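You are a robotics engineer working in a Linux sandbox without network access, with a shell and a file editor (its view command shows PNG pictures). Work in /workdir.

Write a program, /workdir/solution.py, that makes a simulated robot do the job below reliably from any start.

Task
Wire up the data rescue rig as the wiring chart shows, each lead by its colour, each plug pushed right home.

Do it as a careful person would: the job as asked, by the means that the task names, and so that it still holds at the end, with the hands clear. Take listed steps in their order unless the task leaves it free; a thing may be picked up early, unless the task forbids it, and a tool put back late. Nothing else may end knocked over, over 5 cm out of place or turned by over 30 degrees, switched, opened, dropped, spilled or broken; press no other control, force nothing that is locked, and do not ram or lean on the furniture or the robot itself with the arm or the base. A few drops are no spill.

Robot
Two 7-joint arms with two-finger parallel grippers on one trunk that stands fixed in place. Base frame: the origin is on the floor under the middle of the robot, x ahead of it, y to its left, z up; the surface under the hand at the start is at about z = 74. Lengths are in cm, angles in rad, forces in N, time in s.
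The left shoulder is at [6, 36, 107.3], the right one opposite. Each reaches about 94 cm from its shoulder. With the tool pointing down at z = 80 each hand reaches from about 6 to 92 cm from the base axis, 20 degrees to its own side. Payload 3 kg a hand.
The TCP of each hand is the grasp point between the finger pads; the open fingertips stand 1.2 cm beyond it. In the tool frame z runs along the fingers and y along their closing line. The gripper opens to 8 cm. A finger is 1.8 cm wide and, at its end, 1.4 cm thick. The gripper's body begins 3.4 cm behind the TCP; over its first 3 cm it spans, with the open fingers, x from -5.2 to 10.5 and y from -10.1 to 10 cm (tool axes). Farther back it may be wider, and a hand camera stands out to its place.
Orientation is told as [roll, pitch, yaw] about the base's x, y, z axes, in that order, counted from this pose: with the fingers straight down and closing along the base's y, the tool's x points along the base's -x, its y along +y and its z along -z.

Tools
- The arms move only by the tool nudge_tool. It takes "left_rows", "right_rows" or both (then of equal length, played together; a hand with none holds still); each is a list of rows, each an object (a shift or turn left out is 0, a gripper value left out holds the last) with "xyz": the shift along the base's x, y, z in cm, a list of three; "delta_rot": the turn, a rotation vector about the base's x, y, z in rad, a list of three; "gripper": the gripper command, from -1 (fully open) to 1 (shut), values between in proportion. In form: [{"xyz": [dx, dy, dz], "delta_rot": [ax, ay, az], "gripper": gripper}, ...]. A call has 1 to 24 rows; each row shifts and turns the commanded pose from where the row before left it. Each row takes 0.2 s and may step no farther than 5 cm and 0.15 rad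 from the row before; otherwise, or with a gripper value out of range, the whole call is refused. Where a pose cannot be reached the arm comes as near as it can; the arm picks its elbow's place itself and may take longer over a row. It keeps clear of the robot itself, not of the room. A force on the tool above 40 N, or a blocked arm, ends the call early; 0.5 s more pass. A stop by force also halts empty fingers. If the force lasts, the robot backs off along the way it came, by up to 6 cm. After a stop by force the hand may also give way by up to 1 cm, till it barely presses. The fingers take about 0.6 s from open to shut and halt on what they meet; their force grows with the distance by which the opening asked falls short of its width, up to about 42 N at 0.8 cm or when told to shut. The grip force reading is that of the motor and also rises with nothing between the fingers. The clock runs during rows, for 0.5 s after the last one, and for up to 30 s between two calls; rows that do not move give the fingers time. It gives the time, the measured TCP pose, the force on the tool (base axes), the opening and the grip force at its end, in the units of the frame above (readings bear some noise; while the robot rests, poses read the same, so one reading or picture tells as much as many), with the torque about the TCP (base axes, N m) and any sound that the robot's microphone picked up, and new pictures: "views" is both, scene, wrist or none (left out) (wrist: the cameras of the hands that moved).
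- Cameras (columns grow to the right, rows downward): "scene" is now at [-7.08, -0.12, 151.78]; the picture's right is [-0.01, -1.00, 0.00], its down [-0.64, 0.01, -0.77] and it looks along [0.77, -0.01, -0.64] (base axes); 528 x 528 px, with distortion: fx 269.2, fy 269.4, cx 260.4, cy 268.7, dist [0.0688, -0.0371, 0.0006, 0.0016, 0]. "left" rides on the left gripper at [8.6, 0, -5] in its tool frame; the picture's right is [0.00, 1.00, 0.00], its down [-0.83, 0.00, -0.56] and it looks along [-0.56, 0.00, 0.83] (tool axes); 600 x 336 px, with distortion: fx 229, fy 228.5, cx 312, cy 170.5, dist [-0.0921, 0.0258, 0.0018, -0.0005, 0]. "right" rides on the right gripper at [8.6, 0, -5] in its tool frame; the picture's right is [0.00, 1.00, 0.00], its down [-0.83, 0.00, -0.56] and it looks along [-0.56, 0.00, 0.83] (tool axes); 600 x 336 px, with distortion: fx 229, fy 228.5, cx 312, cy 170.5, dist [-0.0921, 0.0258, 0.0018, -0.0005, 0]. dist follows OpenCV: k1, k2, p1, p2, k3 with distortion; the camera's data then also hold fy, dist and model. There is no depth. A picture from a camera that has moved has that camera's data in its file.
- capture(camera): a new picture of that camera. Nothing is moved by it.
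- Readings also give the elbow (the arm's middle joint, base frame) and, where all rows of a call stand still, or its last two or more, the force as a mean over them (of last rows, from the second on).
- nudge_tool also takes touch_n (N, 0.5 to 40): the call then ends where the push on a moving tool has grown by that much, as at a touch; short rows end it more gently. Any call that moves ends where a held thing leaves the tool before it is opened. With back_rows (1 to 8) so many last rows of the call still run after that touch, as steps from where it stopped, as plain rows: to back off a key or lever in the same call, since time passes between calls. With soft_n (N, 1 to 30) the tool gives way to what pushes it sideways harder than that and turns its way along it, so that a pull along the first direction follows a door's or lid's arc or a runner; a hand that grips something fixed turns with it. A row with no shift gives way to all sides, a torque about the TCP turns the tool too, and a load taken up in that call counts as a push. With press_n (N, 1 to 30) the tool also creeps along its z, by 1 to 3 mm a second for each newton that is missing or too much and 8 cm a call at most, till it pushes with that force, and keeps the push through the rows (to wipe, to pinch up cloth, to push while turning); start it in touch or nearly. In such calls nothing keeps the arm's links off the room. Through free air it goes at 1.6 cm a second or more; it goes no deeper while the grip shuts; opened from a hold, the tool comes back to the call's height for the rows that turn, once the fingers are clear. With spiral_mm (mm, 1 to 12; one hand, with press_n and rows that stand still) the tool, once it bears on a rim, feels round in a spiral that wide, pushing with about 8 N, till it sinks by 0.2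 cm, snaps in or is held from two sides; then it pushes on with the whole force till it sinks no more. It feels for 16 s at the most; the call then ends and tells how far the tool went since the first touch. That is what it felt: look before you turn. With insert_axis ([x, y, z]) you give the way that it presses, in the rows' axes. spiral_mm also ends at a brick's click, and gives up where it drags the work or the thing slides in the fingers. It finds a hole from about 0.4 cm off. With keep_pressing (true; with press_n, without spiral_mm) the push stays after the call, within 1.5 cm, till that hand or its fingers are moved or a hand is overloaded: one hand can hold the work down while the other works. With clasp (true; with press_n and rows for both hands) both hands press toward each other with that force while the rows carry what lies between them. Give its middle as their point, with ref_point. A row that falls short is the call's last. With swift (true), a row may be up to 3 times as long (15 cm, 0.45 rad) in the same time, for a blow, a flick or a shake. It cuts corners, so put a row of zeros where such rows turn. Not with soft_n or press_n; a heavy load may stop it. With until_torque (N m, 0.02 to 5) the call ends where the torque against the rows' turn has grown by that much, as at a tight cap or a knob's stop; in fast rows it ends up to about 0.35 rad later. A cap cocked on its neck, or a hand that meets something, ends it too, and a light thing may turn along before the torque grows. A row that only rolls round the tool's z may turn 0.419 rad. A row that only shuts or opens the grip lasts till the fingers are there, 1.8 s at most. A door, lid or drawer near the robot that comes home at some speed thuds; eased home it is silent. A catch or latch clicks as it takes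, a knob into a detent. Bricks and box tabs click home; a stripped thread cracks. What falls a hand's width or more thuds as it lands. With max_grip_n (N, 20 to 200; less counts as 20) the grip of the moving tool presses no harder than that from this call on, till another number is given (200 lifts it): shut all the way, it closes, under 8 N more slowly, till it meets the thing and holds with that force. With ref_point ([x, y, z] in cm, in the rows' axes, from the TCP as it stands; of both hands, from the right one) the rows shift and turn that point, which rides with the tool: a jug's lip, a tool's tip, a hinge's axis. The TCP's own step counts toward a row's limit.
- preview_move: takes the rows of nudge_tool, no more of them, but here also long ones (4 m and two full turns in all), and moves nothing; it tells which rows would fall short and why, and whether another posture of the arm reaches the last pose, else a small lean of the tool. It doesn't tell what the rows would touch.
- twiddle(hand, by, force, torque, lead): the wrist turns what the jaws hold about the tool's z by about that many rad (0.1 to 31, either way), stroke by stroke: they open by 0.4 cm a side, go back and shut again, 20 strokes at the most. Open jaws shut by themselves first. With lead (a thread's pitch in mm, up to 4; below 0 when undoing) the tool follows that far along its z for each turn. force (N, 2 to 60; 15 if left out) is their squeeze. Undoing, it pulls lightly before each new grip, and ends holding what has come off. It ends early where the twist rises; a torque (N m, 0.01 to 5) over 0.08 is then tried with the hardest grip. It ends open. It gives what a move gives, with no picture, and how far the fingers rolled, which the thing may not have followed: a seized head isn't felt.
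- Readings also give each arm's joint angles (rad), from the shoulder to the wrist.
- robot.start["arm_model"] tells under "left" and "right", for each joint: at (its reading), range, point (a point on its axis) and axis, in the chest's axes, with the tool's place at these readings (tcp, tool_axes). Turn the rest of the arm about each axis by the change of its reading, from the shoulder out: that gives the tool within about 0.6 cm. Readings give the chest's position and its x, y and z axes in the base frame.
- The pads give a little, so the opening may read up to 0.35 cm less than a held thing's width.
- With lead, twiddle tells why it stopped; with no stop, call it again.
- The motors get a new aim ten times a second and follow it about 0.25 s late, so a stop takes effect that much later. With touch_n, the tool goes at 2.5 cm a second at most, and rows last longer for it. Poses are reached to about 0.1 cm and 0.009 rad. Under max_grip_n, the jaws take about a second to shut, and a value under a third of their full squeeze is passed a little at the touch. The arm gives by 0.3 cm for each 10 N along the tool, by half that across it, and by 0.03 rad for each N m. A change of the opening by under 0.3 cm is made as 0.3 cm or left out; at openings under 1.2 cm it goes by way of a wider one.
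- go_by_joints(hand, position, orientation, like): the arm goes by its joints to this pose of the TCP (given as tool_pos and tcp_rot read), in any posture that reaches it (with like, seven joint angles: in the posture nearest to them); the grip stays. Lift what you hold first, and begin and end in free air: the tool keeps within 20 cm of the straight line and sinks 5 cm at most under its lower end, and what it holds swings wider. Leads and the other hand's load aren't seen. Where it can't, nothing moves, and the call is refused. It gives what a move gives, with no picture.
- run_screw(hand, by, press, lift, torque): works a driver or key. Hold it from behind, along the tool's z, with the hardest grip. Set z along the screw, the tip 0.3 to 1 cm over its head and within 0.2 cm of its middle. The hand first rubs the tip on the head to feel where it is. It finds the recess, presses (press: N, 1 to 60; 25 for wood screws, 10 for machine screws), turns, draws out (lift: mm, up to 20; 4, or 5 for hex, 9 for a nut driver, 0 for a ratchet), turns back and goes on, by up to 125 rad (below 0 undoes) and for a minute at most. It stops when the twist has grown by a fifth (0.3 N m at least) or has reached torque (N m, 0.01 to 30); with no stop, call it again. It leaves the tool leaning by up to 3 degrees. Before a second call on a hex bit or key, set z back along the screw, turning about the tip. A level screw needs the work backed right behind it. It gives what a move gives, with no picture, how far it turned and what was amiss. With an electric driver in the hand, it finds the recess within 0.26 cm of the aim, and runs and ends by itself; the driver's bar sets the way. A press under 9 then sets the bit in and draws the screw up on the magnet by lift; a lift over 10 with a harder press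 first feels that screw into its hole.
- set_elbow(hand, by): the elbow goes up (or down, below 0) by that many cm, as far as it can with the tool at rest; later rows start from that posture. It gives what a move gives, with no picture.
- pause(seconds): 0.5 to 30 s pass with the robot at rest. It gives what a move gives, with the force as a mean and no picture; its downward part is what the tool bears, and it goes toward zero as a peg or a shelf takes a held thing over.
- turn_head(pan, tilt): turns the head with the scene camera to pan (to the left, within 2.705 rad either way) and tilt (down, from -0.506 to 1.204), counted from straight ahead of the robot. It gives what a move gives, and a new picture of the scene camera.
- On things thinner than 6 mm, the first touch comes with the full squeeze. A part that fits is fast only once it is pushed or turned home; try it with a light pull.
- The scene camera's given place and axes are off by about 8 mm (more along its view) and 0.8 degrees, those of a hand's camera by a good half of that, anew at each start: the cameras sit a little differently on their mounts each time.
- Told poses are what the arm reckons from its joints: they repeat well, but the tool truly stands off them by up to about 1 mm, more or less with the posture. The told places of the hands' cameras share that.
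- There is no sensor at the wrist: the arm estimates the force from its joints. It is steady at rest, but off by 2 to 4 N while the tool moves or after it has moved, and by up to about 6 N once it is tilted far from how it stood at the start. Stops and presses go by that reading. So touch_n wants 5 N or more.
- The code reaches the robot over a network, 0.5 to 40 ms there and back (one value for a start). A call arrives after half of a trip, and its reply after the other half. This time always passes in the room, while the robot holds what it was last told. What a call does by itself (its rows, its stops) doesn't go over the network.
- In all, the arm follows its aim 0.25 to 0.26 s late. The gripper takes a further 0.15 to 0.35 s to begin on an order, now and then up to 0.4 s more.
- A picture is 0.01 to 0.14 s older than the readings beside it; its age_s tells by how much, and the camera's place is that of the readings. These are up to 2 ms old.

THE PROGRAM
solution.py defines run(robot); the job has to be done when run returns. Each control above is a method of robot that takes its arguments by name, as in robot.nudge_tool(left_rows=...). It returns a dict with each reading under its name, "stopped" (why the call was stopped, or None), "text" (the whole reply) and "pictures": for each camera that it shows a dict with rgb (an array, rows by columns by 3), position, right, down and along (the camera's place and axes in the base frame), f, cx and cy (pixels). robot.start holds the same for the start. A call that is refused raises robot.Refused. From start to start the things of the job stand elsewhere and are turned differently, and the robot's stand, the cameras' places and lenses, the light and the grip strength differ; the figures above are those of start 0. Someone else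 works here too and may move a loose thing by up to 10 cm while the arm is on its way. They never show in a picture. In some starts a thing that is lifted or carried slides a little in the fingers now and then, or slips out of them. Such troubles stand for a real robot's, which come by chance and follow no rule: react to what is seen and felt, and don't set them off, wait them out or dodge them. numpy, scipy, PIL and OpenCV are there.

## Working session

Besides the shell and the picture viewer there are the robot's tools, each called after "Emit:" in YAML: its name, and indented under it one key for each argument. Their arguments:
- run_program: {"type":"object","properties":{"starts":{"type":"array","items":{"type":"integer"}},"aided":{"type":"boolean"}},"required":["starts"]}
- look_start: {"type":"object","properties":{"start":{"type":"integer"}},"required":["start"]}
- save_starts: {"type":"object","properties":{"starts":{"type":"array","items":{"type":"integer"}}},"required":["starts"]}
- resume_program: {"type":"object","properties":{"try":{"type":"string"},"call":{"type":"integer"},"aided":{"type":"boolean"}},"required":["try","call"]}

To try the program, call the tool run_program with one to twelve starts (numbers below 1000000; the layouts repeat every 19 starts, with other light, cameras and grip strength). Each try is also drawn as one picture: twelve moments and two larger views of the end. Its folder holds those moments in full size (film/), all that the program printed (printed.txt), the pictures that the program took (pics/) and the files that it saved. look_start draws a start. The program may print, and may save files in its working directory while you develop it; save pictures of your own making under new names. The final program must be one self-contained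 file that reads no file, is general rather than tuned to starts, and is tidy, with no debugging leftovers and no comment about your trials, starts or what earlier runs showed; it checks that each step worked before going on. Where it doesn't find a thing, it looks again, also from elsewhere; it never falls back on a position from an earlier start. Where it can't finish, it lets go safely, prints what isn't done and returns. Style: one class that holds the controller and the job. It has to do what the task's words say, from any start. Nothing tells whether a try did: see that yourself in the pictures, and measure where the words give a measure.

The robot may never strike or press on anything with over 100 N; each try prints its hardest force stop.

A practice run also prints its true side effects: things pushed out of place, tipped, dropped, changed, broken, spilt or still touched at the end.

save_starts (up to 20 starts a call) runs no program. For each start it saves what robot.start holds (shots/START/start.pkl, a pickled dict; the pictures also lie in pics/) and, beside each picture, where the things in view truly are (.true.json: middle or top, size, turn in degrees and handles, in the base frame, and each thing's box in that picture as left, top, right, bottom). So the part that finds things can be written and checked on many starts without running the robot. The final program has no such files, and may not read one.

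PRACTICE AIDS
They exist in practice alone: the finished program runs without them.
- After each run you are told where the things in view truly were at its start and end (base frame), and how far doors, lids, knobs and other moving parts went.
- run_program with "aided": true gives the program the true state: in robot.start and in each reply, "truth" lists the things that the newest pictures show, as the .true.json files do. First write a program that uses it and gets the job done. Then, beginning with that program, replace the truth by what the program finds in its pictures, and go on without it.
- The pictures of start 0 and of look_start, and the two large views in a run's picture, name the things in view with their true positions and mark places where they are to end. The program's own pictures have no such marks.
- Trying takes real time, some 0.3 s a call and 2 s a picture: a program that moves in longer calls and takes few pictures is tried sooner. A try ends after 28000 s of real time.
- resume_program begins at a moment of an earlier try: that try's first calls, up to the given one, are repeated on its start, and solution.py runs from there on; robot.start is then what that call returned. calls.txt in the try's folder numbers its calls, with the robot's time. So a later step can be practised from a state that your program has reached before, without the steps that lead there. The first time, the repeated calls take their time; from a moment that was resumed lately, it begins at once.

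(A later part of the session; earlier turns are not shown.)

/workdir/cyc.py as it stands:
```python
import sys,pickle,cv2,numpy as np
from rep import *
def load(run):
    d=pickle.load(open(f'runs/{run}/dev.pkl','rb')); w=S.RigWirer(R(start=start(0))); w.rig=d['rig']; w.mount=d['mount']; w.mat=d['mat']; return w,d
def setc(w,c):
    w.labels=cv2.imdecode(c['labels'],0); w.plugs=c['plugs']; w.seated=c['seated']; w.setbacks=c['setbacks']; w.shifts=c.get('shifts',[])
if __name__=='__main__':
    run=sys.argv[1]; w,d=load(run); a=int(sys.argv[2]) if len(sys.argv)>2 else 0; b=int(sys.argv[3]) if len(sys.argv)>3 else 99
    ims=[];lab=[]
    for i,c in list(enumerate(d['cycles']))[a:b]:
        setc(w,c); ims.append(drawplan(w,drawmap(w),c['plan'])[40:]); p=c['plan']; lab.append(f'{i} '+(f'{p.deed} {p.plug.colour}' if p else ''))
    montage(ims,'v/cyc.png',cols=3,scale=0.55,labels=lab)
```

Emit:
run_program:
  starts: [134,137,116,82,83,84,86,87,88,90,91,92]

```text
start 134: the program ran to its end; ended at 713 s after 449 calls; force stops 0; side effects: none; picture: runs/050_start134/film.png
truly, at the start (base frame, cm): red lead middle [58.9, 4.9, 74.3]; red plug middle [59.6, 26.4, 74.6], turned -11.0 degrees; red plug middle [59.7, -16.6, 74.6], turned 171.0 degrees; yellow lead middle [53.4, 10.0, 74.3]; yellow plug middle [56.4, 35.3, 74.6], turned -7.0 degrees; yellow plug middle [50.5, -15.4, 74.6], turned 173.0 degrees; blue lead middle [65.4, 5.6, 74.2]; blue plug middle [65.4, 27.6, 74.5], turned 0.0 degrees; blue plug middle [65.4, -16.4, 74.5], turned 180.0 degrees; green lead middle [55.2, -7.1, 74.4]; green plug middle [61.4, 13.2, 74.7], turned -38.0 degrees; green plug middle [54.8, -29.0, 74.6], turned 172.0 degrees; screen cleaner middle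 [58.3, 49.7, 79.6], turned -90.0 degrees; cleaning pen middle [64.9, 49.7, 80.3], turned -90.0 degrees
truly, at the end (base frame, cm): red lead middle [57.0, 19.1, 75.5]; red plug middle [67.2, 30.3, 77.2], turned -90.0 degrees; red plug middle [67.2, 12.7, 77.2], turned -90.0 degrees; yellow lead middle [56.5, 6.6, 75.6]; yellow plug middle [67.2, 22.7, 77.2], turned -90.0 degrees; yellow plug middle [67.2, -2.8, 77.2], turned -90.0 degrees; blue lead middle [58.2, 2.7, 75.4]; blue plug middle [67.2, 6.3, 77.2], turned -90.0 degrees; blue plug middle [67.2, -7.6, 77.2], turned -90.0 degrees; green lead middle [56.8, -19.0, 75.5]; green plug middle [67.4, -17.2, 77.2], turned -90.0 degrees; green plug middle [67.4, -26.1, 77.2], turned -90.0 degrees; soft brush middle [55.0, 56.3, 79.9], turned -90.0 degrees; screen cleaner middle [58.3, 49.7, 79.6], turned -90.0 degrees; swab tube middle [61.6, 56.3, 79.7], turned -90.0 degrees; cleaning pen middle [64.9, 49.7, 80.3], turned -90.0 degrees
All eight plugs are home.
 0:g-g. 1:r-g 2:g-g. 3:g-y. 4:g-y. 5:c-r 6:d-r. 7:c-r 8:g-r. 9:r-b 10:r-b 11:d-b. 12:g-bT1.02. p-0.04 p0.05 p0.03 p-0.02 p0.10 p-0.00 p-0.02 p0.02

start 137: the program ran to its end; ended at 682 s after 428 calls; force stops 0; side effects: none; picture: runs/050_start137/film.png
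truly, at the start (base frame, cm): red lead middle [49.8, 4.1, 74.4]; red plug middle [55.5, 25.3, 74.6], turned -15.0 degrees; red plug middle [43.4, -16.8, 74.6], turned 163.0 degrees; yellow lead middle [50.3, 7.0, 74.3]; yellow plug middle [49.4, 32.5, 74.6], turned 2.0 degrees; yellow plug middle [51.4, -18.5, 74.6], turned -178.0 degrees; blue lead middle [60.8, -10.3, 74.2]; blue plug middle [60.6, 11.7, 74.5], turned 1.0 degrees; blue plug middle [61.1, -32.3, 74.5], turned -179.0 degrees; green lead middle [54.1, -7.0, 74.3]; green plug middle [55.2, 15.2, 74.6], turned -3.0 degrees; green plug middle [53.1, -29.2, 74.6], turned 177.0 degrees; lithium cell middle [56.5, -49.7, 75.3], turned -90.0 degrees; lithium cell middle [61.7, -49.7, 75.3], turned 90.0 degrees; lithium cell middle [66.9, -49.7, 75.3], turned -90.0 degrees; lithium cell middle [56.5, -59.3, 75.3], turned 90.0 degrees
truly, at the end (base frame, cm): red lead middle [55.0, 22.1, 75.7]; red plug middle [62.2, 35.3, 77.2], turned 103.0 degrees; red plug middle [62.2, 17.7, 77.2], turned -90.0 degrees; yellow lead middle [50.4, 14.4, 75.2]; yellow plug middle [62.2, 27.7, 77.2], turned -90.0 degrees; yellow plug middle [62.2, 2.2, 77.2], turned -90.0 degrees; blue lead middle [51.6, 1.9, 75.6]; blue plug middle [62.2, 11.3, 77.2], turned -90.0 degrees; blue plug middle [62.2, -2.6, 77.2], turned -90.0 degrees; green lead middle [52.2, -20.3, 75.8]; green plug middle [62.4, -12.2, 77.2], turned -90.0 degrees; green plug middle [62.4, -21.1, 77.2], turned -90.0 degrees; soft brush middle [50.0, 61.3, 79.9], turned -90.0 degrees; screen cleaner middle [53.3, 54.7, 79.6], turned -90.0 degrees; swab tube middle [56.6, 61.3, 79.7], turned -90.0 degrees; cleaning pen middle [59.9, 54.7, 80.3], turned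 -90.0 degrees
All eight plugs are home.
 0:g-r. 1:d-y. 2:c-r 3:g-y. 4:g-r. 5:B-b 6:g-b. 7:r-g 8:d-g. 9:g-g. 10:c-b 11:g-b. p-0.03 p-0.04 p0.05 p-0.01 p0.06 p-0.00 p0.06 p-0.01

start 116: the program ran to its end; ended at 722 s after 456 calls; force stops 0; side effects: none; picture: runs/050_start116/film.png
truly, at the start (base frame, cm): red lead middle [49.1, 25.5, 74.3]; red plug middle [52.3, 47.3, 74.6], turned -9.0 degrees; red plug middle [45.8, 3.7, 74.6], turned 171.0 degrees; yellow lead middle [51.0, 7.3, 74.3]; yellow plug middle [52.7, 32.7, 74.6], turned -4.0 degrees; yellow plug middle [49.5, -18.2, 74.6], turned 176.0 degrees; blue lead middle [58.0, 8.0, 74.2]; blue plug middle [57.7, 30.0, 74.5], turned 1.0 degrees; blue plug middle [58.4, -14.0, 74.5], turned -179.0 degrees; green lead middle [55.0, -4.8, 74.3]; green plug middle [56.3, 17.4, 74.6], turned -3.0 degrees; green plug middle [53.8, -26.9, 74.6], turned 177.0 degrees; cleaning pen middle [59.9, 59.7, 80.3], turned -90.0 degrees; screen cleaner middle [53.3, 59.7, 79.6], turned -90.0 degrees; soft brush middle [50.0, 66.3, 79.9], turned -90.0 degrees; swab tube middle [56.6, 66.3, 79.7], turned -90.0 degrees
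truly, at the end (base frame, cm): red lead middle [51.2, 31.6, 75.5]; red plug middle [62.2, 40.3, 77.2], turned -90.0 degrees; red plug middle [62.2, 22.7, 77.2], turned -90.0 degrees; yellow lead middle [50.3, 19.1, 75.2]; yellow plug middle [62.2, 32.7, 77.2], turned -90.0 degrees; yellow plug middle [62.2, 7.2, 77.1], turned -90.0 degrees; blue lead middle [52.0, 7.8, 75.5]; blue plug middle [62.2, 16.3, 77.2], turned -90.0 degrees; blue plug middle [62.2, 2.4, 77.2], turned -90.0 degrees; green lead middle [51.0, -13.2, 75.5]; green plug middle [62.4, -7.2, 77.2], turned -90.0 degrees; green plug middle [62.4, -16.1, 77.2], turned -90.0 degrees; soft brush middle [50.0, 66.3, 79.9], turned -90.0 degrees; screen cleaner middle [53.3, 59.7, 79.6], turned -90.0 degrees; swab tube middle [56.6, 66.3, 79.7], turned -90.0 degrees; cleaning pen middle [59.9, 59.7, 80.3], turned -90.0 degrees
All eight plugs are home.
 0:g-r. 1:g-y. 2:g-y. 3:c-r 4:g-r. 5:r-b 6:d-b. 7:c-g 8:d-g. 9:B-g 10:g-g. 11:r-b 12:g-bT1.02. p0.10 p-0.03 p0.01 p0.04 p0.05 p0.06 p0.01 p-0.07

start 82: the program ran to its end; ended at 652 s after 431 calls; force stops 0; side effects: none; picture: runs/050_start82/film.png
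truly, at the start (base frame, cm): red lead middle [44.4, 4.2, 74.3]; red plug middle [42.9, 26.2, 74.6], turned 4.0 degrees; red plug middle [45.8, -17.7, 74.6], turned -176.0 degrees; yellow lead middle [58.9, 13.1, 74.3]; yellow plug middle [58.0, 38.7, 74.6], turned 2.0 degrees; yellow plug middle [60.7, -12.3, 74.6], turned -173.0 degrees; blue lead middle [57.3, -0.3, 74.4]; blue plug middle [62.4, 21.1, 74.5], turned -14.0 degrees; blue plug middle [53.7, -22.0, 74.5], turned 173.0 degrees; green lead middle [59.0, -12.6, 74.3]; green plug middle [60.4, 9.6, 74.6], turned -4.0 degrees; green plug middle [57.6, -34.7, 74.6], turned 176.0 degrees; wiring chart middle [85.8, 9.6, 87.3], turned -94.0 degrees; cleaning pen middle [59.9, 49.7, 80.3], turned -90.0 degrees; screen cleaner middle [53.3, 49.7, 79.6], turned -90.0 degrees; lithium cell middle [56.5, -54.7, 75.3], turned -90.0 degrees
truly, at the end (base frame, cm): red lead middle [51.2, 21.6, 75.5]; red plug middle [62.2, 30.3, 77.2], turned -90.0 degrees; red plug middle [62.2, 12.7, 77.2], turned -90.0 degrees; yellow lead middle [51.5, 12.1, 75.3]; yellow plug middle [62.2, 22.7, 77.2], turned -90.0 degrees; yellow plug middle [62.2, -2.8, 77.2], turned -90.0 degrees; blue lead middle [51.0, -1.0, 75.6]; blue plug middle [62.2, 6.3, 77.2], turned -90.0 degrees; blue plug middle [62.2, -7.6, 77.2], turned -90.0 degrees; green lead middle [51.1, -23.7, 75.5]; green plug middle [62.4, -17.2, 77.2], turned -90.0 degrees; green plug middle [62.4, -26.1, 77.2], turned -90.0 degrees; soft brush middle [50.0, 56.3, 79.9], turned -90.0 degrees; screen cleaner middle [53.3, 49.7, 79.6], turned -90.0 degrees; swab tube middle [56.6, 56.3, 79.7], turned -90.0 degrees; cleaning pen middle [59.9, 49.7, 80.3], turned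 -90.0 degrees
All eight plugs are home.
 0:g-r. 1:g-y. 2:g-r. 3:r-y 4:g-y. 5:d-b. 6:c-b 7:g-b. 8:r-g 9:d-g. 10:c-g 11:g-g. p0.03 p0.05 p0.04 p0.02 p0.02 p0.03 p-0.05 p0.01

start 83: the program ran to its end; ended at 667 s after 428 calls; force stops 0; side effects: none; picture: runs/050_start83/film.png
truly, at the start (base frame, cm): red lead middle [45.6, 1.9, 74.3]; red plug middle [46.0, 23.9, 74.6], turned -1.0 degrees; red plug middle [45.2, -20.1, 74.6], turned 179.0 degrees; yellow lead middle [57.5, 6.2, 74.3]; yellow plug middle [54.3, 31.5, 74.6], turned 7.0 degrees; yellow plug middle [60.7, -19.1, 74.6], turned -173.0 degrees; blue lead middle [47.8, -16.4, 74.2]; blue plug middle [52.0, 5.2, 74.5], turned -11.0 degrees; blue plug middle [43.8, -38.0, 74.5], turned 169.0 degrees; green lead middle [55.7, -14.4, 74.3]; green plug middle [54.5, 7.6, 74.6], turned 8.0 degrees; green plug middle [55.0, -36.6, 74.6], turned 177.0 degrees; cleaning pen middle [59.9, 44.7, 80.3], turned -90.0 degrees; screen cleaner middle [53.3, 44.7, 79.6], turned -90.0 degrees; air blower middle [63.2, 51.3, 80.5], turned -90.0 degrees; swab tube middle [56.6, 51.3, 79.7], turned -90.0 degrees
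truly, at the end (base frame, cm): red lead middle [51.2, 16.8, 75.5]; red plug middle [62.2, 25.3, 77.2], turned -90.0 degrees; red plug middle [62.2, 7.7, 77.2], turned -90.0 degrees; yellow lead middle [54.4, 6.1, 75.4]; yellow plug middle [62.2, 17.7, 77.2], turned -90.0 degrees; yellow plug middle [62.2, -7.8, 77.2], turned -90.0 degrees; blue lead middle [51.3, -6.9, 75.5]; blue plug middle [62.2, 1.3, 77.2], turned -90.0 degrees; blue plug middle [62.2, -12.6, 77.2], turned -90.0 degrees; green lead middle [52.0, -30.1, 75.7]; green plug middle [62.4, -22.2, 77.2], turned -90.0 degrees; green plug middle [62.4, -31.1, 77.2], turned -90.0 degrees; soft brush middle [50.0, 51.3, 79.9], turned -90.0 degrees; swab tube middle [56.6, 51.3, 79.7], turned -90.0 degrees; screen cleaner middle [53.3, 44.7, 79.6], turned -90.0 degrees; lithium cell middle [56.5, -59.7, 75.3], turned -90.0 degrees
All eight plugs are home.
 0:g-r. 1:g-y. 2:g-r. 3:r-y 4:g-y. 5:g-b. 6:c-b 7:g-b. 8:r-g 9:d-g. 10:g-gT1.32. p0.01 p-0.00 p0.02 p-0.03 p0.01 p0.02 p0.07 p0.06

start 84: the program ran to its end; ended at 671 s after 442 calls; force stops 0; side effects: none; picture: runs/050_start84/film.png
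truly, at the start (base frame, cm): red lead middle [44.8, 16.9, 74.3]; red plug middle [44.0, 39.0, 74.6], turned 2.0 degrees; red plug middle [45.5, -5.1, 74.6], turned -178.0 degrees; yellow lead middle [49.2, 7.9, 74.3]; yellow plug middle [49.3, 33.4, 74.6], turned 0.0 degrees; yellow plug middle [49.2, -17.7, 74.6], turned 180.0 degrees; blue lead middle [58.5, -3.6, 74.3]; blue plug middle [55.0, 18.1, 74.5], turned 7.0 degrees; blue plug middle [62.2, -25.3, 74.5], turned -174.0 degrees; green lead middle [59.3, -14.7, 74.3]; green plug middle [59.3, 6.8, 74.6], turned 12.0 degrees; green plug middle [60.1, -35.4, 74.6], turned -153.0 degrees; cleaning pen middle [59.9, 49.7, 80.3], turned -90.0 degrees; screen cleaner middle [53.3, 49.7, 79.6], turned -90.0 degrees; wiring chart middle [88.9, -5.5, 87.3], turned -92.0 degrees; lithium cell middle [56.5, -54.7, 75.3], turned -90.0 degrees
truly, at the end (base frame, cm): red lead middle [52.1, 24.3, 75.7]; red plug middle [62.2, 30.3, 77.2], turned -90.0 degrees; red plug middle [62.2, 12.7, 77.2], turned -90.0 degrees; yellow lead middle [50.3, 9.9, 75.3]; yellow plug middle [62.2, 22.7, 77.2], turned -90.0 degrees; yellow plug middle [62.2, -2.8, 77.2], turned -90.0 degrees; blue lead middle [51.1, -1.6, 75.5]; blue plug middle [62.2, 6.3, 77.2], turned -90.0 degrees; blue plug middle [62.2, -7.6, 77.2], turned -90.0 degrees; green lead middle [51.4, -24.3, 75.5]; green plug middle [62.4, -17.2, 77.2], turned -90.0 degrees; green plug middle [62.4, -26.1, 77.2], turned -90.0 degrees; soft brush middle [50.0, 56.3, 79.9], turned -90.0 degrees; screen cleaner middle [53.3, 49.7, 79.6], turned -90.0 degrees; swab tube middle [56.6, 56.3, 79.7], turned -90.0 degrees; cleaning pen middle [59.9, 49.7, 80.3], turned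 -90.0 degrees
All eight plugs are home.
 0:g-y. 1:g-y. 2:d-r. 3:g-r. 4:r-b 5:r-b 6:d-b. 7:c-b 8:g-b. 9:r-g 10:d-g. 11:c-g 12:g-g. p-0.06 p-0.01 p0.02 p0.06 p0.05 p0.02 p0.01 p-0.01

start 86: the program ran to its end; ended at 660 s after 430 calls; force stops 0; side effects: none; picture: runs/050_start86/film.png
truly, at the start (base frame, cm): red lead middle [48.0, 17.3, 74.3]; red plug middle [51.8, 39.0, 74.6], turned -10.0 degrees; red plug middle [44.2, -4.4, 74.6], turned 170.0 degrees; yellow lead middle [52.8, -4.4, 74.3]; yellow plug middle [50.5, 21.0, 74.6], turned 5.0 degrees; yellow plug middle [54.9, -29.9, 74.6], turned -177.0 degrees; blue lead middle [55.5, -1.5, 74.4]; blue plug middle [56.0, 20.3, 74.5], turned 0.0 degrees; blue plug middle [52.6, -23.1, 74.6], turned 172.0 degrees; green lead middle [55.8, -11.9, 74.4]; green plug middle [58.2, 8.7, 74.6], turned 17.0 degrees; green plug middle [47.5, -32.0, 74.6], turned 163.0 degrees; lithium cell middle [56.5, -54.7, 75.3], turned -90.0 degrees; lithium cell middle [61.7, -54.7, 75.3], turned 90.0 degrees; wiring chart middle [88.2, -6.5, 87.3], turned -90.0 degrees; cleaning pen middle [59.9, 49.7, 80.3], turned -90.0 degrees
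truly, at the end (base frame, cm): red lead middle [51.6, 23.3, 75.5]; red plug middle [62.2, 30.3, 77.2], turned -90.0 degrees; red plug middle [62.2, 12.7, 77.2], turned -90.0 degrees; yellow lead middle [51.9, 6.6, 75.2]; yellow plug middle [62.2, 22.7, 77.2], turned -90.0 degrees; yellow plug middle [62.2, -2.8, 77.2], turned -90.0 degrees; blue lead middle [51.6, -2.6, 75.5]; blue plug middle [62.2, 6.3, 77.2], turned -90.0 degrees; blue plug middle [62.2, -7.6, 77.2], turned -90.0 degrees; green lead middle [50.9, -23.2, 75.6]; green plug middle [62.4, -17.2, 77.2], turned -90.0 degrees; green plug middle [62.4, -26.1, 77.2], turned -90.0 degrees; soft brush middle [50.0, 56.3, 79.9], turned -90.0 degrees; screen cleaner middle [53.3, 49.7, 79.6], turned -90.0 degrees; swab tube middle [56.6, 56.3, 79.7], turned -90.0 degrees; cleaning pen middle [59.9, 49.7, 80.3], turned -90.0 degrees
All eight plugs are home.
 0:d-r. 1:g-r. 2:r-y 3:c-y 4:d-y. 5:g-y. 6:d-b. adopt A 7:d-g. 8:g-b. 9:c-g 10:g-g. p0.01 p0.01 p0.02 p-0.01 p0.12 p0.02 p0.00 p0.04

start 87: the program ran to its end; ended at 706 s after 444 calls; force stops 0; side effects: none; picture: runs/050_start87/film.png
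truly, at the start (base frame, cm): red lead middle [48.4, -1.6, 74.3]; red plug middle [47.8, 20.4, 74.6], turned 2.0 degrees; red plug middle [48.9, -23.6, 74.6], turned -178.0 degrees; yellow lead middle [52.2, 8.0, 74.3]; yellow plug middle [52.3, 33.6, 74.6], turned 0.0 degrees; yellow plug middle [52.3, -17.5, 74.6], turned -180.0 degrees; blue lead middle [61.1, -3.6, 74.2]; blue plug middle [63.4, 18.3, 74.5], turned -6.0 degrees; blue plug middle [58.9, -25.5, 74.5], turned 174.0 degrees; green lead middle [64.2, -15.3, 74.3]; green plug middle [63.2, 6.9, 74.6], turned 2.0 degrees; green plug middle [65.2, -37.5, 74.6], turned -178.0 degrees; cleaning pen middle [64.9, 49.7, 80.3], turned -90.0 degrees; screen cleaner middle [58.3, 49.7, 79.6], turned -90.0 degrees; wiring chart middle [92.4, 9.0, 87.3], turned -97.0 degrees
truly, at the end (base frame, cm): red lead middle [56.2, 21.3, 75.5]; red plug middle [67.2, 30.3, 77.2], turned -90.0 degrees; red plug middle [67.2, 12.7, 77.2], turned -90.0 degrees; yellow lead middle [55.3, 8.9, 75.5]; yellow plug middle [67.2, 22.7, 77.2], turned -90.0 degrees; yellow plug middle [67.2, -2.8, 77.2], turned -90.0 degrees; blue lead middle [56.4, -2.4, 75.5]; blue plug middle [67.2, 6.3, 77.2], turned -90.0 degrees; blue plug middle [67.2, -7.6, 77.2], turned -90.0 degrees; green lead middle [56.7, -24.7, 75.6]; green plug middle [67.4, -17.2, 77.2], turned -90.0 degrees; green plug middle [67.4, -26.1, 77.2], turned -90.0 degrees; soft brush middle [55.0, 56.3, 79.9], turned -90.0 degrees; screen cleaner middle [58.3, 49.7, 79.6], turned -90.0 degrees; swab tube middle [61.6, 56.3, 79.7], turned -90.0 degrees; cleaning pen middle [64.9, 49.7, 80.3], turned -90.0 degrees
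All eight plugs are home.
 0:g-r. 1:g-r. 2:d-y. 3:r-b 4:d-b. 5:c-b 6:g-b. 7:B-g 8:d-g. 9:c-g 10:g-g. 11:c-y 12:g-y. p0.02 p0.06 p0.07 p0.06 p-0.03 p0.00 p0.09 p-0.02

start 88: the program ran to its end; ended at 733 s after 470 calls; force stops 0; side effects: none; picture: runs/050_start88/film.png
truly, at the start (base frame, cm): red lead middle [53.7, 27.1, 74.4]; red plug middle [56.3, 48.9, 74.6], turned -2.0 degrees; red plug middle [47.2, 6.4, 74.6], turned 156.0 degrees; yellow lead middle [54.4, 19.9, 74.3]; yellow plug middle [48.9, 44.8, 74.6], turned 13.0 degrees; yellow plug middle [59.7, -5.0, 74.6], turned -176.0 degrees; blue lead middle [57.0, 10.4, 74.4]; blue plug middle [56.9, 32.0, 74.5], turned 12.0 degrees; blue plug middle [54.4, -11.3, 74.5], turned 176.0 degrees; green lead middle [55.3, 4.6, 74.4]; green plug middle [59.6, 25.8, 74.6], turned -3.0 degrees; green plug middle [50.4, -16.4, 74.6], turned -177.0 degrees; wiring chart middle [85.1, -0.7, 87.3], turned -88.0 degrees; lithium cell middle [61.7, -44.7, 75.3], turned 90.0 degrees; lithium cell middle [56.5, -44.7, 75.3], turned -90.0 degrees; lithium cell middle [66.9, -44.7, 75.3], turned -90.0 degrees
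truly, at the end (base frame, cm): red lead middle [51.8, 29.0, 75.5]; red plug middle [62.2, 40.3, 77.2], turned -90.0 degrees; red plug middle [62.2, 22.7, 77.1], turned -90.0 degrees; yellow lead middle [51.9, 21.3, 75.4]; yellow plug middle [62.2, 32.7, 77.2], turned -90.0 degrees; yellow plug middle [62.2, 7.2, 77.2], turned -90.0 degrees; blue lead middle [51.1, 8.5, 75.5]; blue plug middle [62.2, 16.3, 77.2], turned -90.0 degrees; blue plug middle [62.2, 2.4, 77.2], turned -90.0 degrees; green lead middle [50.8, -11.5, 75.5]; green plug middle [62.4, -7.2, 77.2], turned -90.0 degrees; green plug middle [62.4, -16.1, 77.2], turned -90.0 degrees; soft brush middle [50.0, 66.3, 79.9], turned -90.0 degrees; screen cleaner middle [53.3, 59.7, 79.6], turned -90.0 degrees; swab tube middle [56.6, 66.3, 79.7], turned -90.0 degrees; cleaning pen middle [59.9, 59.7, 80.3], turned -90.0 degrees
Trying again: the left hand did not get down to its place
All eight plugs are home.
 0:d-g. 1:c-g 2:g-g. 3:r-y 4:g-y. 5:g-y. 6:g-r. 7:c-r 8:g-r. 9:r-b 10:c-b 11:d-b. 12:g-b! 13:c-b 14:g-b. p0.03 p-0.00 p0.00 p0.05 p0.01 p0.04 p-0.01 p0.03

start 90: the program ran to its end; ended at 673 s after 443 calls; force stops 0; side effects: none; picture: runs/050_start90/film.png
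truly, at the start (base frame, cm): red lead middle [48.2, 15.4, 74.3]; red plug middle [46.1, 37.4, 74.6], turned 6.0 degrees; red plug middle [50.5, -6.5, 74.6], turned -171.0 degrees; yellow lead middle [51.0, -4.2, 74.3]; yellow plug middle [50.6, 21.3, 74.6], turned 0.0 degrees; yellow plug middle [51.0, -29.7, 74.6], turned -179.0 degrees; blue lead middle [55.4, -2.3, 74.2]; blue plug middle [56.6, 19.7, 74.5], turned -3.0 degrees; blue plug middle [54.3, -24.3, 74.5], turned 177.0 degrees; green lead middle [59.5, -14.0, 74.3]; green plug middle [58.3, 8.2, 74.6], turned 3.0 degrees; green plug middle [60.8, -36.2, 74.6], turned -177.0 degrees; wiring chart middle [87.9, 6.7, 87.3], turned -84.0 degrees; cleaning pen middle [59.9, 49.7, 80.3], turned -90.0 degrees; screen cleaner middle [53.3, 49.7, 79.6], turned -90.0 degrees; lithium cell middle [56.5, -54.7, 75.3], turned -90.0 degrees
truly, at the end (base frame, cm): red lead middle [51.2, 21.7, 75.5]; red plug middle [62.2, 30.3, 77.2], turned -90.0 degrees; red plug middle [62.2, 12.7, 77.2], turned -90.0 degrees; yellow lead middle [51.0, 7.9, 75.5]; yellow plug middle [62.2, 22.7, 77.2], turned -127.0 degrees; yellow plug middle [62.2, -2.8, 77.2], turned -90.0 degrees; blue lead middle [51.2, -2.1, 75.5]; blue plug middle [62.2, 6.3, 77.2], turned -90.0 degrees; blue plug middle [62.2, -7.6, 77.2], turned -90.0 degrees; green lead middle [51.9, -24.9, 75.7]; green plug middle [62.4, -17.1, 77.2], turned -90.0 degrees; green plug middle [62.4, -26.1, 77.2], turned -90.0 degrees; soft brush middle [50.0, 56.3, 79.9], turned -90.0 degrees; screen cleaner middle [53.3, 49.7, 79.6], turned -90.0 degrees; swab tube middle [56.6, 56.3, 79.7], turned -90.0 degrees; cleaning pen middle [59.9, 49.7, 80.3], turned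 -90.0 degrees
All eight plugs are home.
 0:g-r. 1:g-r. 2:g-y. 3:g-y. 4:r-b 5:d-b. 6:c-b 7:g-b. 8:r-g 9:c-g 10:d-g. 11:g-gT1.29. p-0.01 p0.05 p0.04 p0.06 p0.07 p0.08 p0.01 p-0.02

start 91: the program ran to its end; ended at 723 s after 466 calls; force stops 0; side effects: none; picture: runs/050_start91/film.png
truly, at the start (base frame, cm): red lead middle [45.2, 12.2, 74.3]; red plug middle [44.7, 34.2, 74.6], turned 1.0 degrees; red plug middle [45.6, -9.8, 74.6], turned -179.0 degrees; yellow lead middle [55.5, -7.0, 74.5]; yellow plug middle [49.4, 16.6, 74.6], turned -3.0 degrees; yellow plug middle [59.0, -31.1, 74.6], turned 168.0 degrees; blue lead middle [55.4, 0.5, 74.2]; blue plug middle [56.6, 22.5, 74.5], turned -3.0 degrees; blue plug middle [54.6, -21.4, 74.5], turned -179.0 degrees; green lead middle [61.0, -21.2, 74.3]; green plug middle [57.4, 0.7, 74.6], turned 6.0 degrees; green plug middle [65.6, -42.9, 74.6], turned -167.0 degrees; cleaning pen middle [59.9, 49.7, 80.3], turned -90.0 degrees; screen cleaner middle [53.3, 49.7, 79.6], turned -90.0 degrees; swab tube middle [56.6, 56.3, 79.7], turned -90.0 degrees; air blower middle [63.2, 56.3, 80.5], turned -90.0 degrees
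truly, at the end (base frame, cm): red lead middle [51.2, 21.4, 75.6]; red plug middle [62.2, 30.3, 77.2], turned -90.0 degrees; red plug middle [62.2, 12.7, 77.2], turned -90.0 degrees; yellow lead middle [50.3, 10.2, 75.4]; yellow plug middle [62.2, 22.7, 77.2], turned -90.0 degrees; yellow plug middle [62.2, -2.8, 77.2], turned -90.0 degrees; blue lead middle [51.1, -1.8, 75.4]; blue plug middle [62.2, 6.3, 77.2], turned -90.0 degrees; blue plug middle [62.2, -7.6, 77.1], turned -90.0 degrees; green lead middle [51.3, -24.2, 75.5]; green plug middle [62.4, -17.2, 77.2], turned -90.0 degrees; green plug middle [62.4, -26.1, 77.2], turned -90.0 degrees; soft brush middle [50.0, 56.3, 79.9], turned -90.0 degrees; screen cleaner middle [53.3, 49.7, 79.6], turned -90.0 degrees; swab tube middle [56.6, 56.3, 79.7], turned -90.0 degrees; cleaning pen middle [59.9, 49.7, 80.3], turned -90.0 degrees
All eight plugs are home.
 0:g-r. 1:g-r. 2:g-y. 3:r-y 4:c-y 5:g-y. 6:d-b. 7:c-b 8:g-b. 9:r-g 10:r-g 11:c-g 12:d-g. 13:c-g 14:g-g. p0.03 p0.02 p0.05 p0.01 p-0.02 p0.02 p0.00 p-0.06

start 92: the program ran to its end; ended at 872 s after 548 calls; force stops 0; side effects: none; picture: runs/050_start92/film.png
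truly, at the start (base frame, cm): red lead middle [48.3, 25.8, 74.3]; red plug middle [45.8, 47.7, 74.6], turned 7.0 degrees; red plug middle [50.8, 3.9, 74.6], turned -172.0 degrees; yellow lead middle [51.9, 17.0, 74.3]; yellow plug middle [56.2, 42.1, 74.6], turned -10.0 degrees; yellow plug middle [47.6, -8.2, 74.6], turned 170.0 degrees; blue lead middle [60.0, 9.5, 74.2]; blue plug middle [60.1, 31.5, 74.5], turned 0.0 degrees; blue plug middle [60.0, -12.5, 74.5], turned 180.0 degrees; green lead middle [56.7, 0.5, 74.3]; green plug middle [62.2, 22.0, 74.7], turned -15.0 degrees; green plug middle [52.5, -21.3, 74.6], turned 170.0 degrees; cleaning pen middle [59.9, 59.7, 80.3], turned -90.0 degrees; lithium cell middle [56.5, -44.7, 75.3], turned -90.0 degrees; lithium cell middle [61.7, -44.7, 75.3], turned 90.0 degrees; screen cleaner middle [53.3, 59.7, 79.6], turned -90.0 degrees
truly, at the end (base frame, cm): red lead middle [52.3, 34.2, 75.6]; red plug middle [62.2, 40.3, 77.2], turned -90.0 degrees; red plug middle [62.2, 22.7, 77.2], turned -90.0 degrees; yellow lead middle [50.9, 19.9, 75.5]; yellow plug middle [62.2, 32.7, 77.2], turned -96.0 degrees; yellow plug middle [62.2, 7.2, 77.2], turned -90.0 degrees; blue lead middle [51.5, 9.6, 75.5]; blue plug middle [62.2, 16.3, 77.2], turned -90.0 degrees; blue plug middle [62.2, 2.4, 77.2], turned -90.0 degrees; green lead middle [51.1, -13.7, 75.5]; green plug middle [62.4, -7.2, 77.2], turned -90.0 degrees; green plug middle [62.4, -16.1, 77.2], turned -90.0 degrees; soft brush middle [50.0, 66.3, 79.9], turned -90.0 degrees; screen cleaner middle [53.3, 59.7, 79.6], turned -90.0 degrees; swab tube middle [56.6, 66.3, 79.7], turned -90.0 degrees; cleaning pen middle [59.9, 59.7, 80.3], turned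 -90.0 degrees
All eight plugs are home.
 adopt A A A A A A 0:g-y. 1:r-y 2:g-y. 3:g-r. 4:r-b 5:c-b 6:r-b 7:d-g. 8:c-g 9:g-g. 10:d-b. 11:c-b 12:g-b. 13:c-r 14:g-r. p0.01 p0.03 p0.05 p-0.02 p-0.04 p0.02 p-0.01 p-0.01
```

```bash
cd /workdir && head -40 runs/050_start92/log.txt | cut -c1-220; echo ......; grep -n "adopt" -B12 -A25 runs/050_start86/log.txt | cut -c1-220
```

```text
   adopt dock 12 V
   again dock 12 V -0.517170224414603 True
     26.1 right [-26.34 -67.01  30.04   0.    -0.11   0.25] lag [-0.15 -0.05 -0.04] F [-1. -1. -0.] 8.01 [-0.1 -0.6 -0.5  2.6 -0.3  1.  -0.4]  
     28.1 left [-1.69 12.77 10.07  0.11 -6.02  0.19] lag [-0.06 -0.07 -0.07] F [ 0. -2. -0.] 3.04 [ 0.5  0.4 -0.2  2.2  0.2  0.4  0.1]  
     29.3 left [-1.72 12.32  6.57  0.11 -6.02  0.19] lag [-0.03 -0.03  0.02] F [ 1. -1. -1.] 3.04 [ 0.5  0.5 -0.2  2.2  0.2  0.4  0.1]  
     31.8 left [-1.74 12.29  4.03  0.   -6.02  0.19] lag [-0.04 -0.03 -0.02] F [0. 0. 1.] 3.04 [ 0.4  0.6 -0.2  2.2  0.2  0.3  0.1]  
     32.7 left [-1.68 12.69  4.03  0.   -6.02  0.19] lag [-0.1  -0.02 -0.02] F [ 3. -1.  1.] 3.04 [ 0.4  0.6 -0.2  2.2  0.2  0.3  0.1]  
     grip left 0.0 17.1  
     grip left 2.21 0.0  
     36.7 left [-1.72 12.71 16.01  0.11 -6.02 -0.33] lag [-0.06 -0.04 -0.01] F [-0. -1.  1.] 2.21 [ 0.5  0.3 -0.3  2.2  0.1  0.6  0.2]  
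   again dock 12 V -0.5310948248072374 True
     48.2 right [-26.43 -67.07  30.06   0.11  -0.17  -0.04] lag [-0.06  0.01 -0.06] F [-0. -1.  1.] 8.01 [-0.1 -0.6 -0.5  2.6 -0.3  1.  -0.3]  
     50.2 left [-1.62 12.71 10.06 -0.11 -6.02  0.19] lag [-0.13 -0.01 -0.06] F [ 2. -1.  1.] 2.96 [ 0.5  0.4 -0.2  2.2  0.2  0.4  0.1]  
     51.3 left [-1.61 12.37  6.61 -0.11 -6.02  0.19] lag [-0.14 -0.08 -0.02] F [ 2.  0. -0.] 2.96 [ 0.4  0.5 -0.2  2.2  0.2  0.4  0.1]  
     53.8 left [-1.73 12.27  4.02 -0.11 -6.02  0.19] lag [-0.16 -0.05 -0.05] F [ 2. -0.  0.] 2.96 [ 0.4  0.6 -0.2  2.2  0.2  0.3  0.1]  
     54.7 left [-1.78 12.65  4.03 -0.11 -6.02  0.19] lag [-0.11 -0.03 -0.06] F [ 1.  0. -1.] 2.96 [ 0.4  0.6 -0.2  2.2  0.2  0.3  0.1]  
     grip left 0.0 19.6  
     grip left 2.21 0.1  
     58.5 left [-1.82 12.68 16.03 -0.11 -6.02  0.19] lag [-0.07 -0.06 -0.03] F [ 0. -2.  0.] 2.21 [ 0.5  0.3 -0.2  2.2  0.1  0.5  0.2]  
   again dock 12 V -0.5869974930239873 True
     69.8 right [-26.33 -66.96  30.1   -0.11   0.     0.36] lag [-0.16 -0.1  -0.1 ] F [-1. -2. -0.] 8.01 [-0.  -0.6 -0.6  2.6 -0.3  1.  -0.3]  
     71.7 left [-1.52 12.83 10.07  0.11 -5.9   0.07] lag [-0.23 -0.13 -0.07] F [ 0. -1.  1.] 3.04 [ 0.5  0.4 -0.2  2.2  0.2  0.4  0.1]  
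     72.9 left [-1.55 12.34  6.58  0.11 -5.9   0.07] lag [-0.2  -0.06  0.01] F [ 0. -1. -1.] 3.04 [ 0.5  0.5 -0.2  2.2  0.2  0.4  0.1]  
     75.4 left [-1.74 12.26  4.04  0.11 -5.9   0.07] lag [-0.21 -0.03 -0.04] F [ 1. -1. -1.] 3.04 [ 0.4  0.6 -0.2  2.2  0.2  0.3  0.1]  
     76.3 left [-1.79 12.73  4.03  0.11 -5.9   0.07] lag [-0.16 -0.09 -0.03] F [ 1. -2. -1.] 3.04 [ 0.4  0.6 -0.2  2.2  0.2  0.3  0.1]  
     grip left 0.0 17.2  
     grip left 2.21 0.2  
     80.3 left [-1.81 12.7  15.98  0.11 -5.9  -0.04] lag [-0.14 -0.06  0.02] F [ 0. -1.  0.] 2.21 [ 0.5  0.3 -0.3  2.2  0.1  0.6  0.2]  
   again dock 12 V -0.531401259958565 True
     92.3 right [-26.41 -67.07  30.05   0.11  -0.06   0.36] lag [-0.08  0.01 -0.05] F [-1. -0. -0.] 8.01 [ 0.  -0.6 -0.6  2.6 -0.4  1.1 -0.3]  
     94.3 left [-1.47 12.78 10.02 -0.06 -5.79 -0.21] lag [-0.28 -0.08 -0.02] F [1. 0. 0.] 2.99 [ 0.5  0.4 -0.2  2.2  0.2  0.4  0.1]  
     95.5 left [-1.53 12.36  6.6  -0.11 -5.9  -0.21] lag [-0.22 -0.09 -0.01] F [ 1. -1. -2.] 2.99 [ 0.4  0.5 -0.2  2.2  0.2  0.4  0.1]  
     98.0 left [-1.71 12.25  4.01 -0.11 -5.9  -0.21] lag [-0.26 -0.07 -0.03] F [-1. -0. -1.] 2.99 [ 0.4  0.6 -0.2  2.2  0.2  0.3  0.1]  
     98.9 left [-1.72 12.66  3.95 -0.11 -5.9  -0.21] lag [-0.25 -0.05  0.03] F [ 1. -1.  0.] 2.99 [ 0.4  0.6 -0.2  2.2  0.2  0.3  0.1]  
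     grip left 0.0 19.5  
     grip left 2.21 0.1  
     102.7 left [-1.8  12.69 15.98 -0.11 -5.9  -0.21] lag [-0.17 -0.08  0.02] F [ 1. -0.  0.] 2.21 [ 0.5  0.3 -0.2  2.2  0.1  0.6  0.2]  
   again dock 12 V -0.521975459892224 True
     114.3 right [-26.3  -66.87  30.08   0.    -0.4    0.59] lag [-0.19 -0.19 -0.08] F [-1. -1.  0.] 8.01 [ 0.1 -0.6 -0.6  2.6 -0.4  1.1 -0.3]  
     116.2 left [-1.47 12.74 10.03 -0.17 -6.02 -0.15] lag [-0.28 -0.04 -0.03] F [-1. -0. -0.] 3.02 [ 0.5  0.4 -0.2  2.2  0.2  0.4  0.1]  
......
167-     308.5 right [-2.55 -7.58  4.43 -0.11 -6.02 -0.09] lag [ 0.29 -0.01 -0.13] F [-0. -1. -1.] 1.59 [ 0.6  0.6 -0.1  2.   0.   0.4  0.5]  
168-     309.5 right [-2.36 -7.53  4.41 -0.23 -5.79  0.03] lag [ 0.35 -0.06 -0.11] F [-4. -1. -1.] 1.59 [ 0.6  0.6 -0.1  2.   0.   0.4  0.5]  
169-     310.4 right [-2.3  -7.53  4.41 -0.23 -5.73  0.03] lag [ 0.54 -0.06 -0.11] F [-9. -2.  0.] 1.59 [ 0.6  0.6 -0.1  2.   0.   0.4  0.5]  
170-     311.3 right [-2.13 -7.53  4.43 -0.23 -5.73  0.03] lag [ 0.62 -0.06 -0.13] F [-12.  -3.   3.] 1.59 [ 0.6  0.7 -0.1  2.   0.   0.4  0.5]  
171-     312.2 right [-2.05 -7.54  4.4  -0.29 -5.5   0.03] lag [ 0.79 -0.05 -0.1 ] F [-15.  -3.   4.] 1.59 [ 0.6  0.7 -0.1  2.   0.   0.4  0.5]  
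172-     313.1 right [-1.65 -7.56  4.43 -0.17 -5.61  0.14] lag [ 0.64 -0.03 -0.13] F [-12.  -3.   2.] 1.59 [ 0.6  0.7 -0.1  2.   0.   0.4  0.5] snap 
173-     314.1 right [-1.65 -7.56  4.44 -0.29 -5.5   0.14] lag [ 0.89 -0.03 -0.14] F [-17.  -4.   4.] 1.59 [ 0.6  0.7 -0.1  2.   0.   0.4  0.5]  
174-     315.0 right [-1.63 -7.56  4.44 -0.4  -5.21  0.2 ] lag [ 1.12 -0.03 -0.14] F [-26.  -5.   6.] 1.59 [ 0.6  0.7 -0.1  2.   0.   0.5  0.5]  
175-     315.9 right [-1.65 -7.56  4.42 -0.17 -5.79  0.14] lag [ 0.58 -0.03 -0.12] F [-9. -2.  1.] 1.56 [ 0.6  0.7 -0.1  2.   0.   0.4  0.5]  
176-   push (True, np.float64(1.0101638528165806))
177-     grip right 2.67 0.0  
178-     318.8 right [-1.32 -7.56 16.19  0.23 -5.9   0.14] lag [ 0.25 -0.02 -0.19] F [ 1. -0. -2.] 2.67 [ 0.6  0.4 -0.1  2.   0.   0.6  0.5]  
179:   adopt store LAN
180-   again store LAN 0.5976661986464689 True
181-     329.6 left [-26.5   57.09  30.05   0.29   0.29  -0.09] lag [-0.05 -0.15 -0.05] F [-2.  1.  1.] 7.95 [-0.3 -0.5 -0.3  2.6 -0.2  1.  -0.5]  
182-     331.5 right [ -2.59 -26.11  10.2   -0.17  -5.79   0.03] lag [ 0.25  0.06 -0.2 ] F [ 0. -0. -1.] 3.3 [ 0.3  0.4 -0.1  2.3  0.1  0.4  0.1]  
183-     332.6 right [ -2.58 -26.1    6.75  -0.17  -5.79   0.03] lag [ 0.24  0.05 -0.21] F [ 1. -1. -1.] 3.3 [ 0.3  0.5 -0.1  2.2  0.1  0.3  0.1]  
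184-     335.4 right [ -2.37 -26.07   3.93  -0.17  -5.79   0.03] lag [ 0.26  0.06 -0.2 ] F [ 1.  0. -1.] 3.3 [ 0.3  0.5 -0.1  2.2  0.1  0.3  0.1]  
185-     336.1 right [ -2.37 -26.07   3.93  -0.17  -5.79   0.03] lag [ 0.26  0.06 -0.2 ] F [ 1.  0. -1.] 3.3 [ 0.3  0.5 -0.1  2.2  0.1  0.3  0.1]  
186-     grip right 0.0 30.4  
187-     grip right 2.49 0.1  
188-     339.8 right [ -2.38 -26.09  16.19  -0.17  -5.73   0.03] lag [ 0.27  0.08 -0.19] F [ 2. -1. -3.] 2.49 [ 0.4  0.3 -0.2  2.3  0.1  0.5  0.2]  
189-CYCLE 7 t 344.8 pic 52 cpu 0.7 seats r0.03 r-0.07 y-0.02 y0.02 b-0.17
190-  plugs [('b', -10.5, 12.5, 71.5, 0.0, 0.11), ('g', -16.6, -29.3, -89.6, 0.0, 0.09), ('g', -5.7, 9.6, 33.0, 0.0, 0.09)]
191-  PLAN grasp green [-16.6  -29.31   0.65   0.     0.   -89.6 ] cost 0.8 {'socket': 'store LAN', 'hand': 'right', 'gap': 0.15, 'draw': array([-16.  , -43.  ,  18.92,   0.  ,  -6.  , -90.  ]), 'covered': np.False_}
192-     351.0 left [-26.5   56.95  30.14   0.11   0.06   0.2 ] lag [-0.05 -0.01 -0.14] F [-0.  1.  1.] 7.95 [-0.3 -0.5 -0.3  2.6 -0.2  1.  -0.4]  
193-     354.7 right [-16.9  -32.87   9.17   0.     9.91 -89.58] lag [ 0.33  0.06 -0.17] F [ 1. -1. -1.] 2.49 [ 0.3  0.1 -0.2  2.7  0.6  0.4  1.1]  
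194-   fit pic 56 green guess [-16.6  -29.31   0.65   0.     0.   -89.6 ] -> [-16.6  -29.41   0.65   0.     0.   -89.26] 0.07
195-     356.4 right [-16.86 -29.04   9.2   -0.11  -6.02 -89.35] lag [ 0.26 -0.01 -0.2 ] F [ 1. -0. -0.] 2.49 [ 0.5  0.1 -0.3  2.7 -0.2  0.4  1.9]  
196-     357.5 right [-16.91 -29.1    4.29  -0.11  -5.84 -89.35] lag [ 0.31  0.05 -0.25] F [ 1.  0. -0.] 2.49 [ 0.5  0.3 -0.3  2.6 -0.   0.2  1.8]  
197-     360.2 right [-16.59 -28.99   1.39  -0.11  -5.84 -89.35] lag [ 0.3  -0.02 -0.2 ] F [ 0. -1.  1.] 2.49 [ 0.5  0.4 -0.3  2.6  0.1  0.2  1.7]  
198-     grip right 1.41 39.0  
199-     373.9 right [-16.28 -43.1   19.15  -0.11  -5.67 -89.75] lag [ 0.28  0.1  -0.23] F [ 1. -0. -2.] 1.41 [ 0.5 -0.2 -0.7  2.6 -0.4  0.7  1.7]  
200-     380.3 right [ -7.25 -26.     8.79  -0.11  -6.02   0.14] lag [ 0.25 -0.05 -0.29] F [ 0. -1. -1.] 1.41 [ 0.2  0.3 -0.   2.4 -0.1  0.3  0.2]  
201-     383.4 right [ -7.32 -26.01   4.27  -0.11  -6.02   0.14] lag [ 0.21 -0.04 -0.33] F [ 1. -1. -1.] 1.41 [ 0.2  0.4 -0.   2.4 -0.1  0.2  0.3]  
202-   fit pic 57 green guess [ -6.91 -26.01   3.53  -0.    -0.17   0.14] -> [ -6.91 -26.     3.53  -0.    -0.17   0.14] 0.09
203-   fit pic 57 green guess [ -6.91 -26.01   3.53  -0.    -0.17   0.14] -> [ -6.91 -26.     3.48  -0.     1.09   0.14] 0.09
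204-     384.8 right [ -4.83 -26.05   4.24  -0.11  -6.02   0.14] lag [ 0.22 -0.01 -0.3 ] F [ 1.  1. -0.] 1.41 [ 0.2  0.5 -0.   2.3 -0.1  0.2  0.2]  
```

```bash
cd /workdir && sed -n 40,75p runs/050_start92/log.txt | cut -c1-200 | grep -v "lag"; ls runs/050_start92/pics | head -30; cat t29.py; ls runs/050_start86/pics | sed -n 95,112p
```

```text
     grip left 0.0 19.0  
     grip left 2.21 0.1  
   again dock 12 V -0.5707784094212381 True
     grip left 0.0 17.7  
     grip left 2.21 0.0  
CYCLE 0 t 152.4 pic 34 cpu 0.1 seats r-0.57
  plugs [('r', -17.8, 37.6, 96.8, 0.0, 0.1), ('y', -7.3, 32.1, 80.5, 0.0, 0.16), ('y', -16.0, -18.2, -99.2, 0.0, 0.15), ('b', -3.4, 21.3, 89.4, 0.0, 0.12), ('b', -3.5, -22.5, -90.1, 0.0, 0.1), ('g', -
  PLAN grasp yellow [-15.95 -18.21   0.6    0.     0.   -99.23] cost 0.0 {'socket': 'cloner 19 V', 'hand': 'left', 'gap': 0.15, 'draw': None, 'covered': np.False_}
   fit pic 38 yellow guess [-15.95 -18.21   0.6    0.     0.   -99.23] -> [-15.83 -18.07   0.6    0.     0.   -99.99] 0.12
     grip left 1.12 25.2  
   fit pic 39 yellow guess [-5.91 -2.66  3.19 -0.11 -0.    0.18] -> [-5.91 -2.59  3.19 -0.11 -0.    0.18] 0.11
   fit pic 39 yellow guess [-5.91 -2.66  3.19 -0.11 -0.    0.18] -> [-5.91 -2.6   3.29 -0.11  0.86  0.18] 0.09
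   start push [-2.61 -2.87  4.08  0.   -6.02 -0.  ]
000_left.json
000_left.png
000_right.json
000_right.png
000_scene.json
000_scene.png
003_left.json
003_left.png
004_right.json
004_right.png
007_left.json
007_left.png
008_right.json
008_right.png
010_left.json
010_left.png
011_right.json
011_right.png
013_left.json
013_left.png
014_right.json
014_right.png
017_left.json
017_left.png
018_right.json
018_right.png
022_left.json
022_left.png
023_right.json
023_right.png
from cyc import *
ims=[];lab=[]
for a in sys.argv[1:]:
    run,c,ks=a.split(':'); w,d=load(run); F=pics(run); p=d['cycles'][int(c)]['pic']
    vs=sorted([view(w,f) for f in F[p:p+4]],key=lambda v:-v.origin[1])
    for k in ks:
        ims.append(np.ascontiguousarray(vs[int(k)].rgb[:,:,::-1])); lab.append(a+' '+k)
montage(ims,'v/a.png',cols=3,scale=0.9,labels=lab)
203_left.json
203_left.png
204_right.json
204_right.png
207_right.json
207_right.png
217_right.json
217_right.png
236_left.json
236_left.png
237_right.json
237_right.png
239_left.json
239_left.png
240_right.json
240_right.png
251_left.json
251_left.png
```

```bash
cd /workdir && cat cyc.py | head -60; python t29.py 050_start92:0:0123 050_start86:7:23
```

```text
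import sys,pickle,cv2,numpy as np
from rep import *
def load(run):
    d=pickle.load(open(f'runs/{run}/dev.pkl','rb')); w=S.RigWirer(R(start=start(0))); w.rig=d['rig']; w.mount=d['mount']; w.mat=d['mat']; return w,d
def setc(w,c):
    w.labels=cv2.imdecode(c['labels'],0); w.plugs=c['plugs']; w.seated=c['seated']; w.setbacks=c['setbacks']; w.shifts=c.get('shifts',[])
if __name__=='__main__':
    run=sys.argv[1]; w,d=load(run); a=int(sys.argv[2]) if len(sys.argv)>2 else 0; b=int(sys.argv[3]) if len(sys.argv)>3 else 99
    ims=[];lab=[]
    for i,c in list(enumerate(d['cycles']))[a:b]:
        setc(w,c); ims.append(drawplan(w,drawmap(w),c['plan'])[40:]); p=c['plan']; lab.append(f'{i} '+(f'{p.deed} {p.plug.colour}' if p else ''))
    montage(ims,'v/cyc.png',cols=3,scale=0.55,labels=lab)
```

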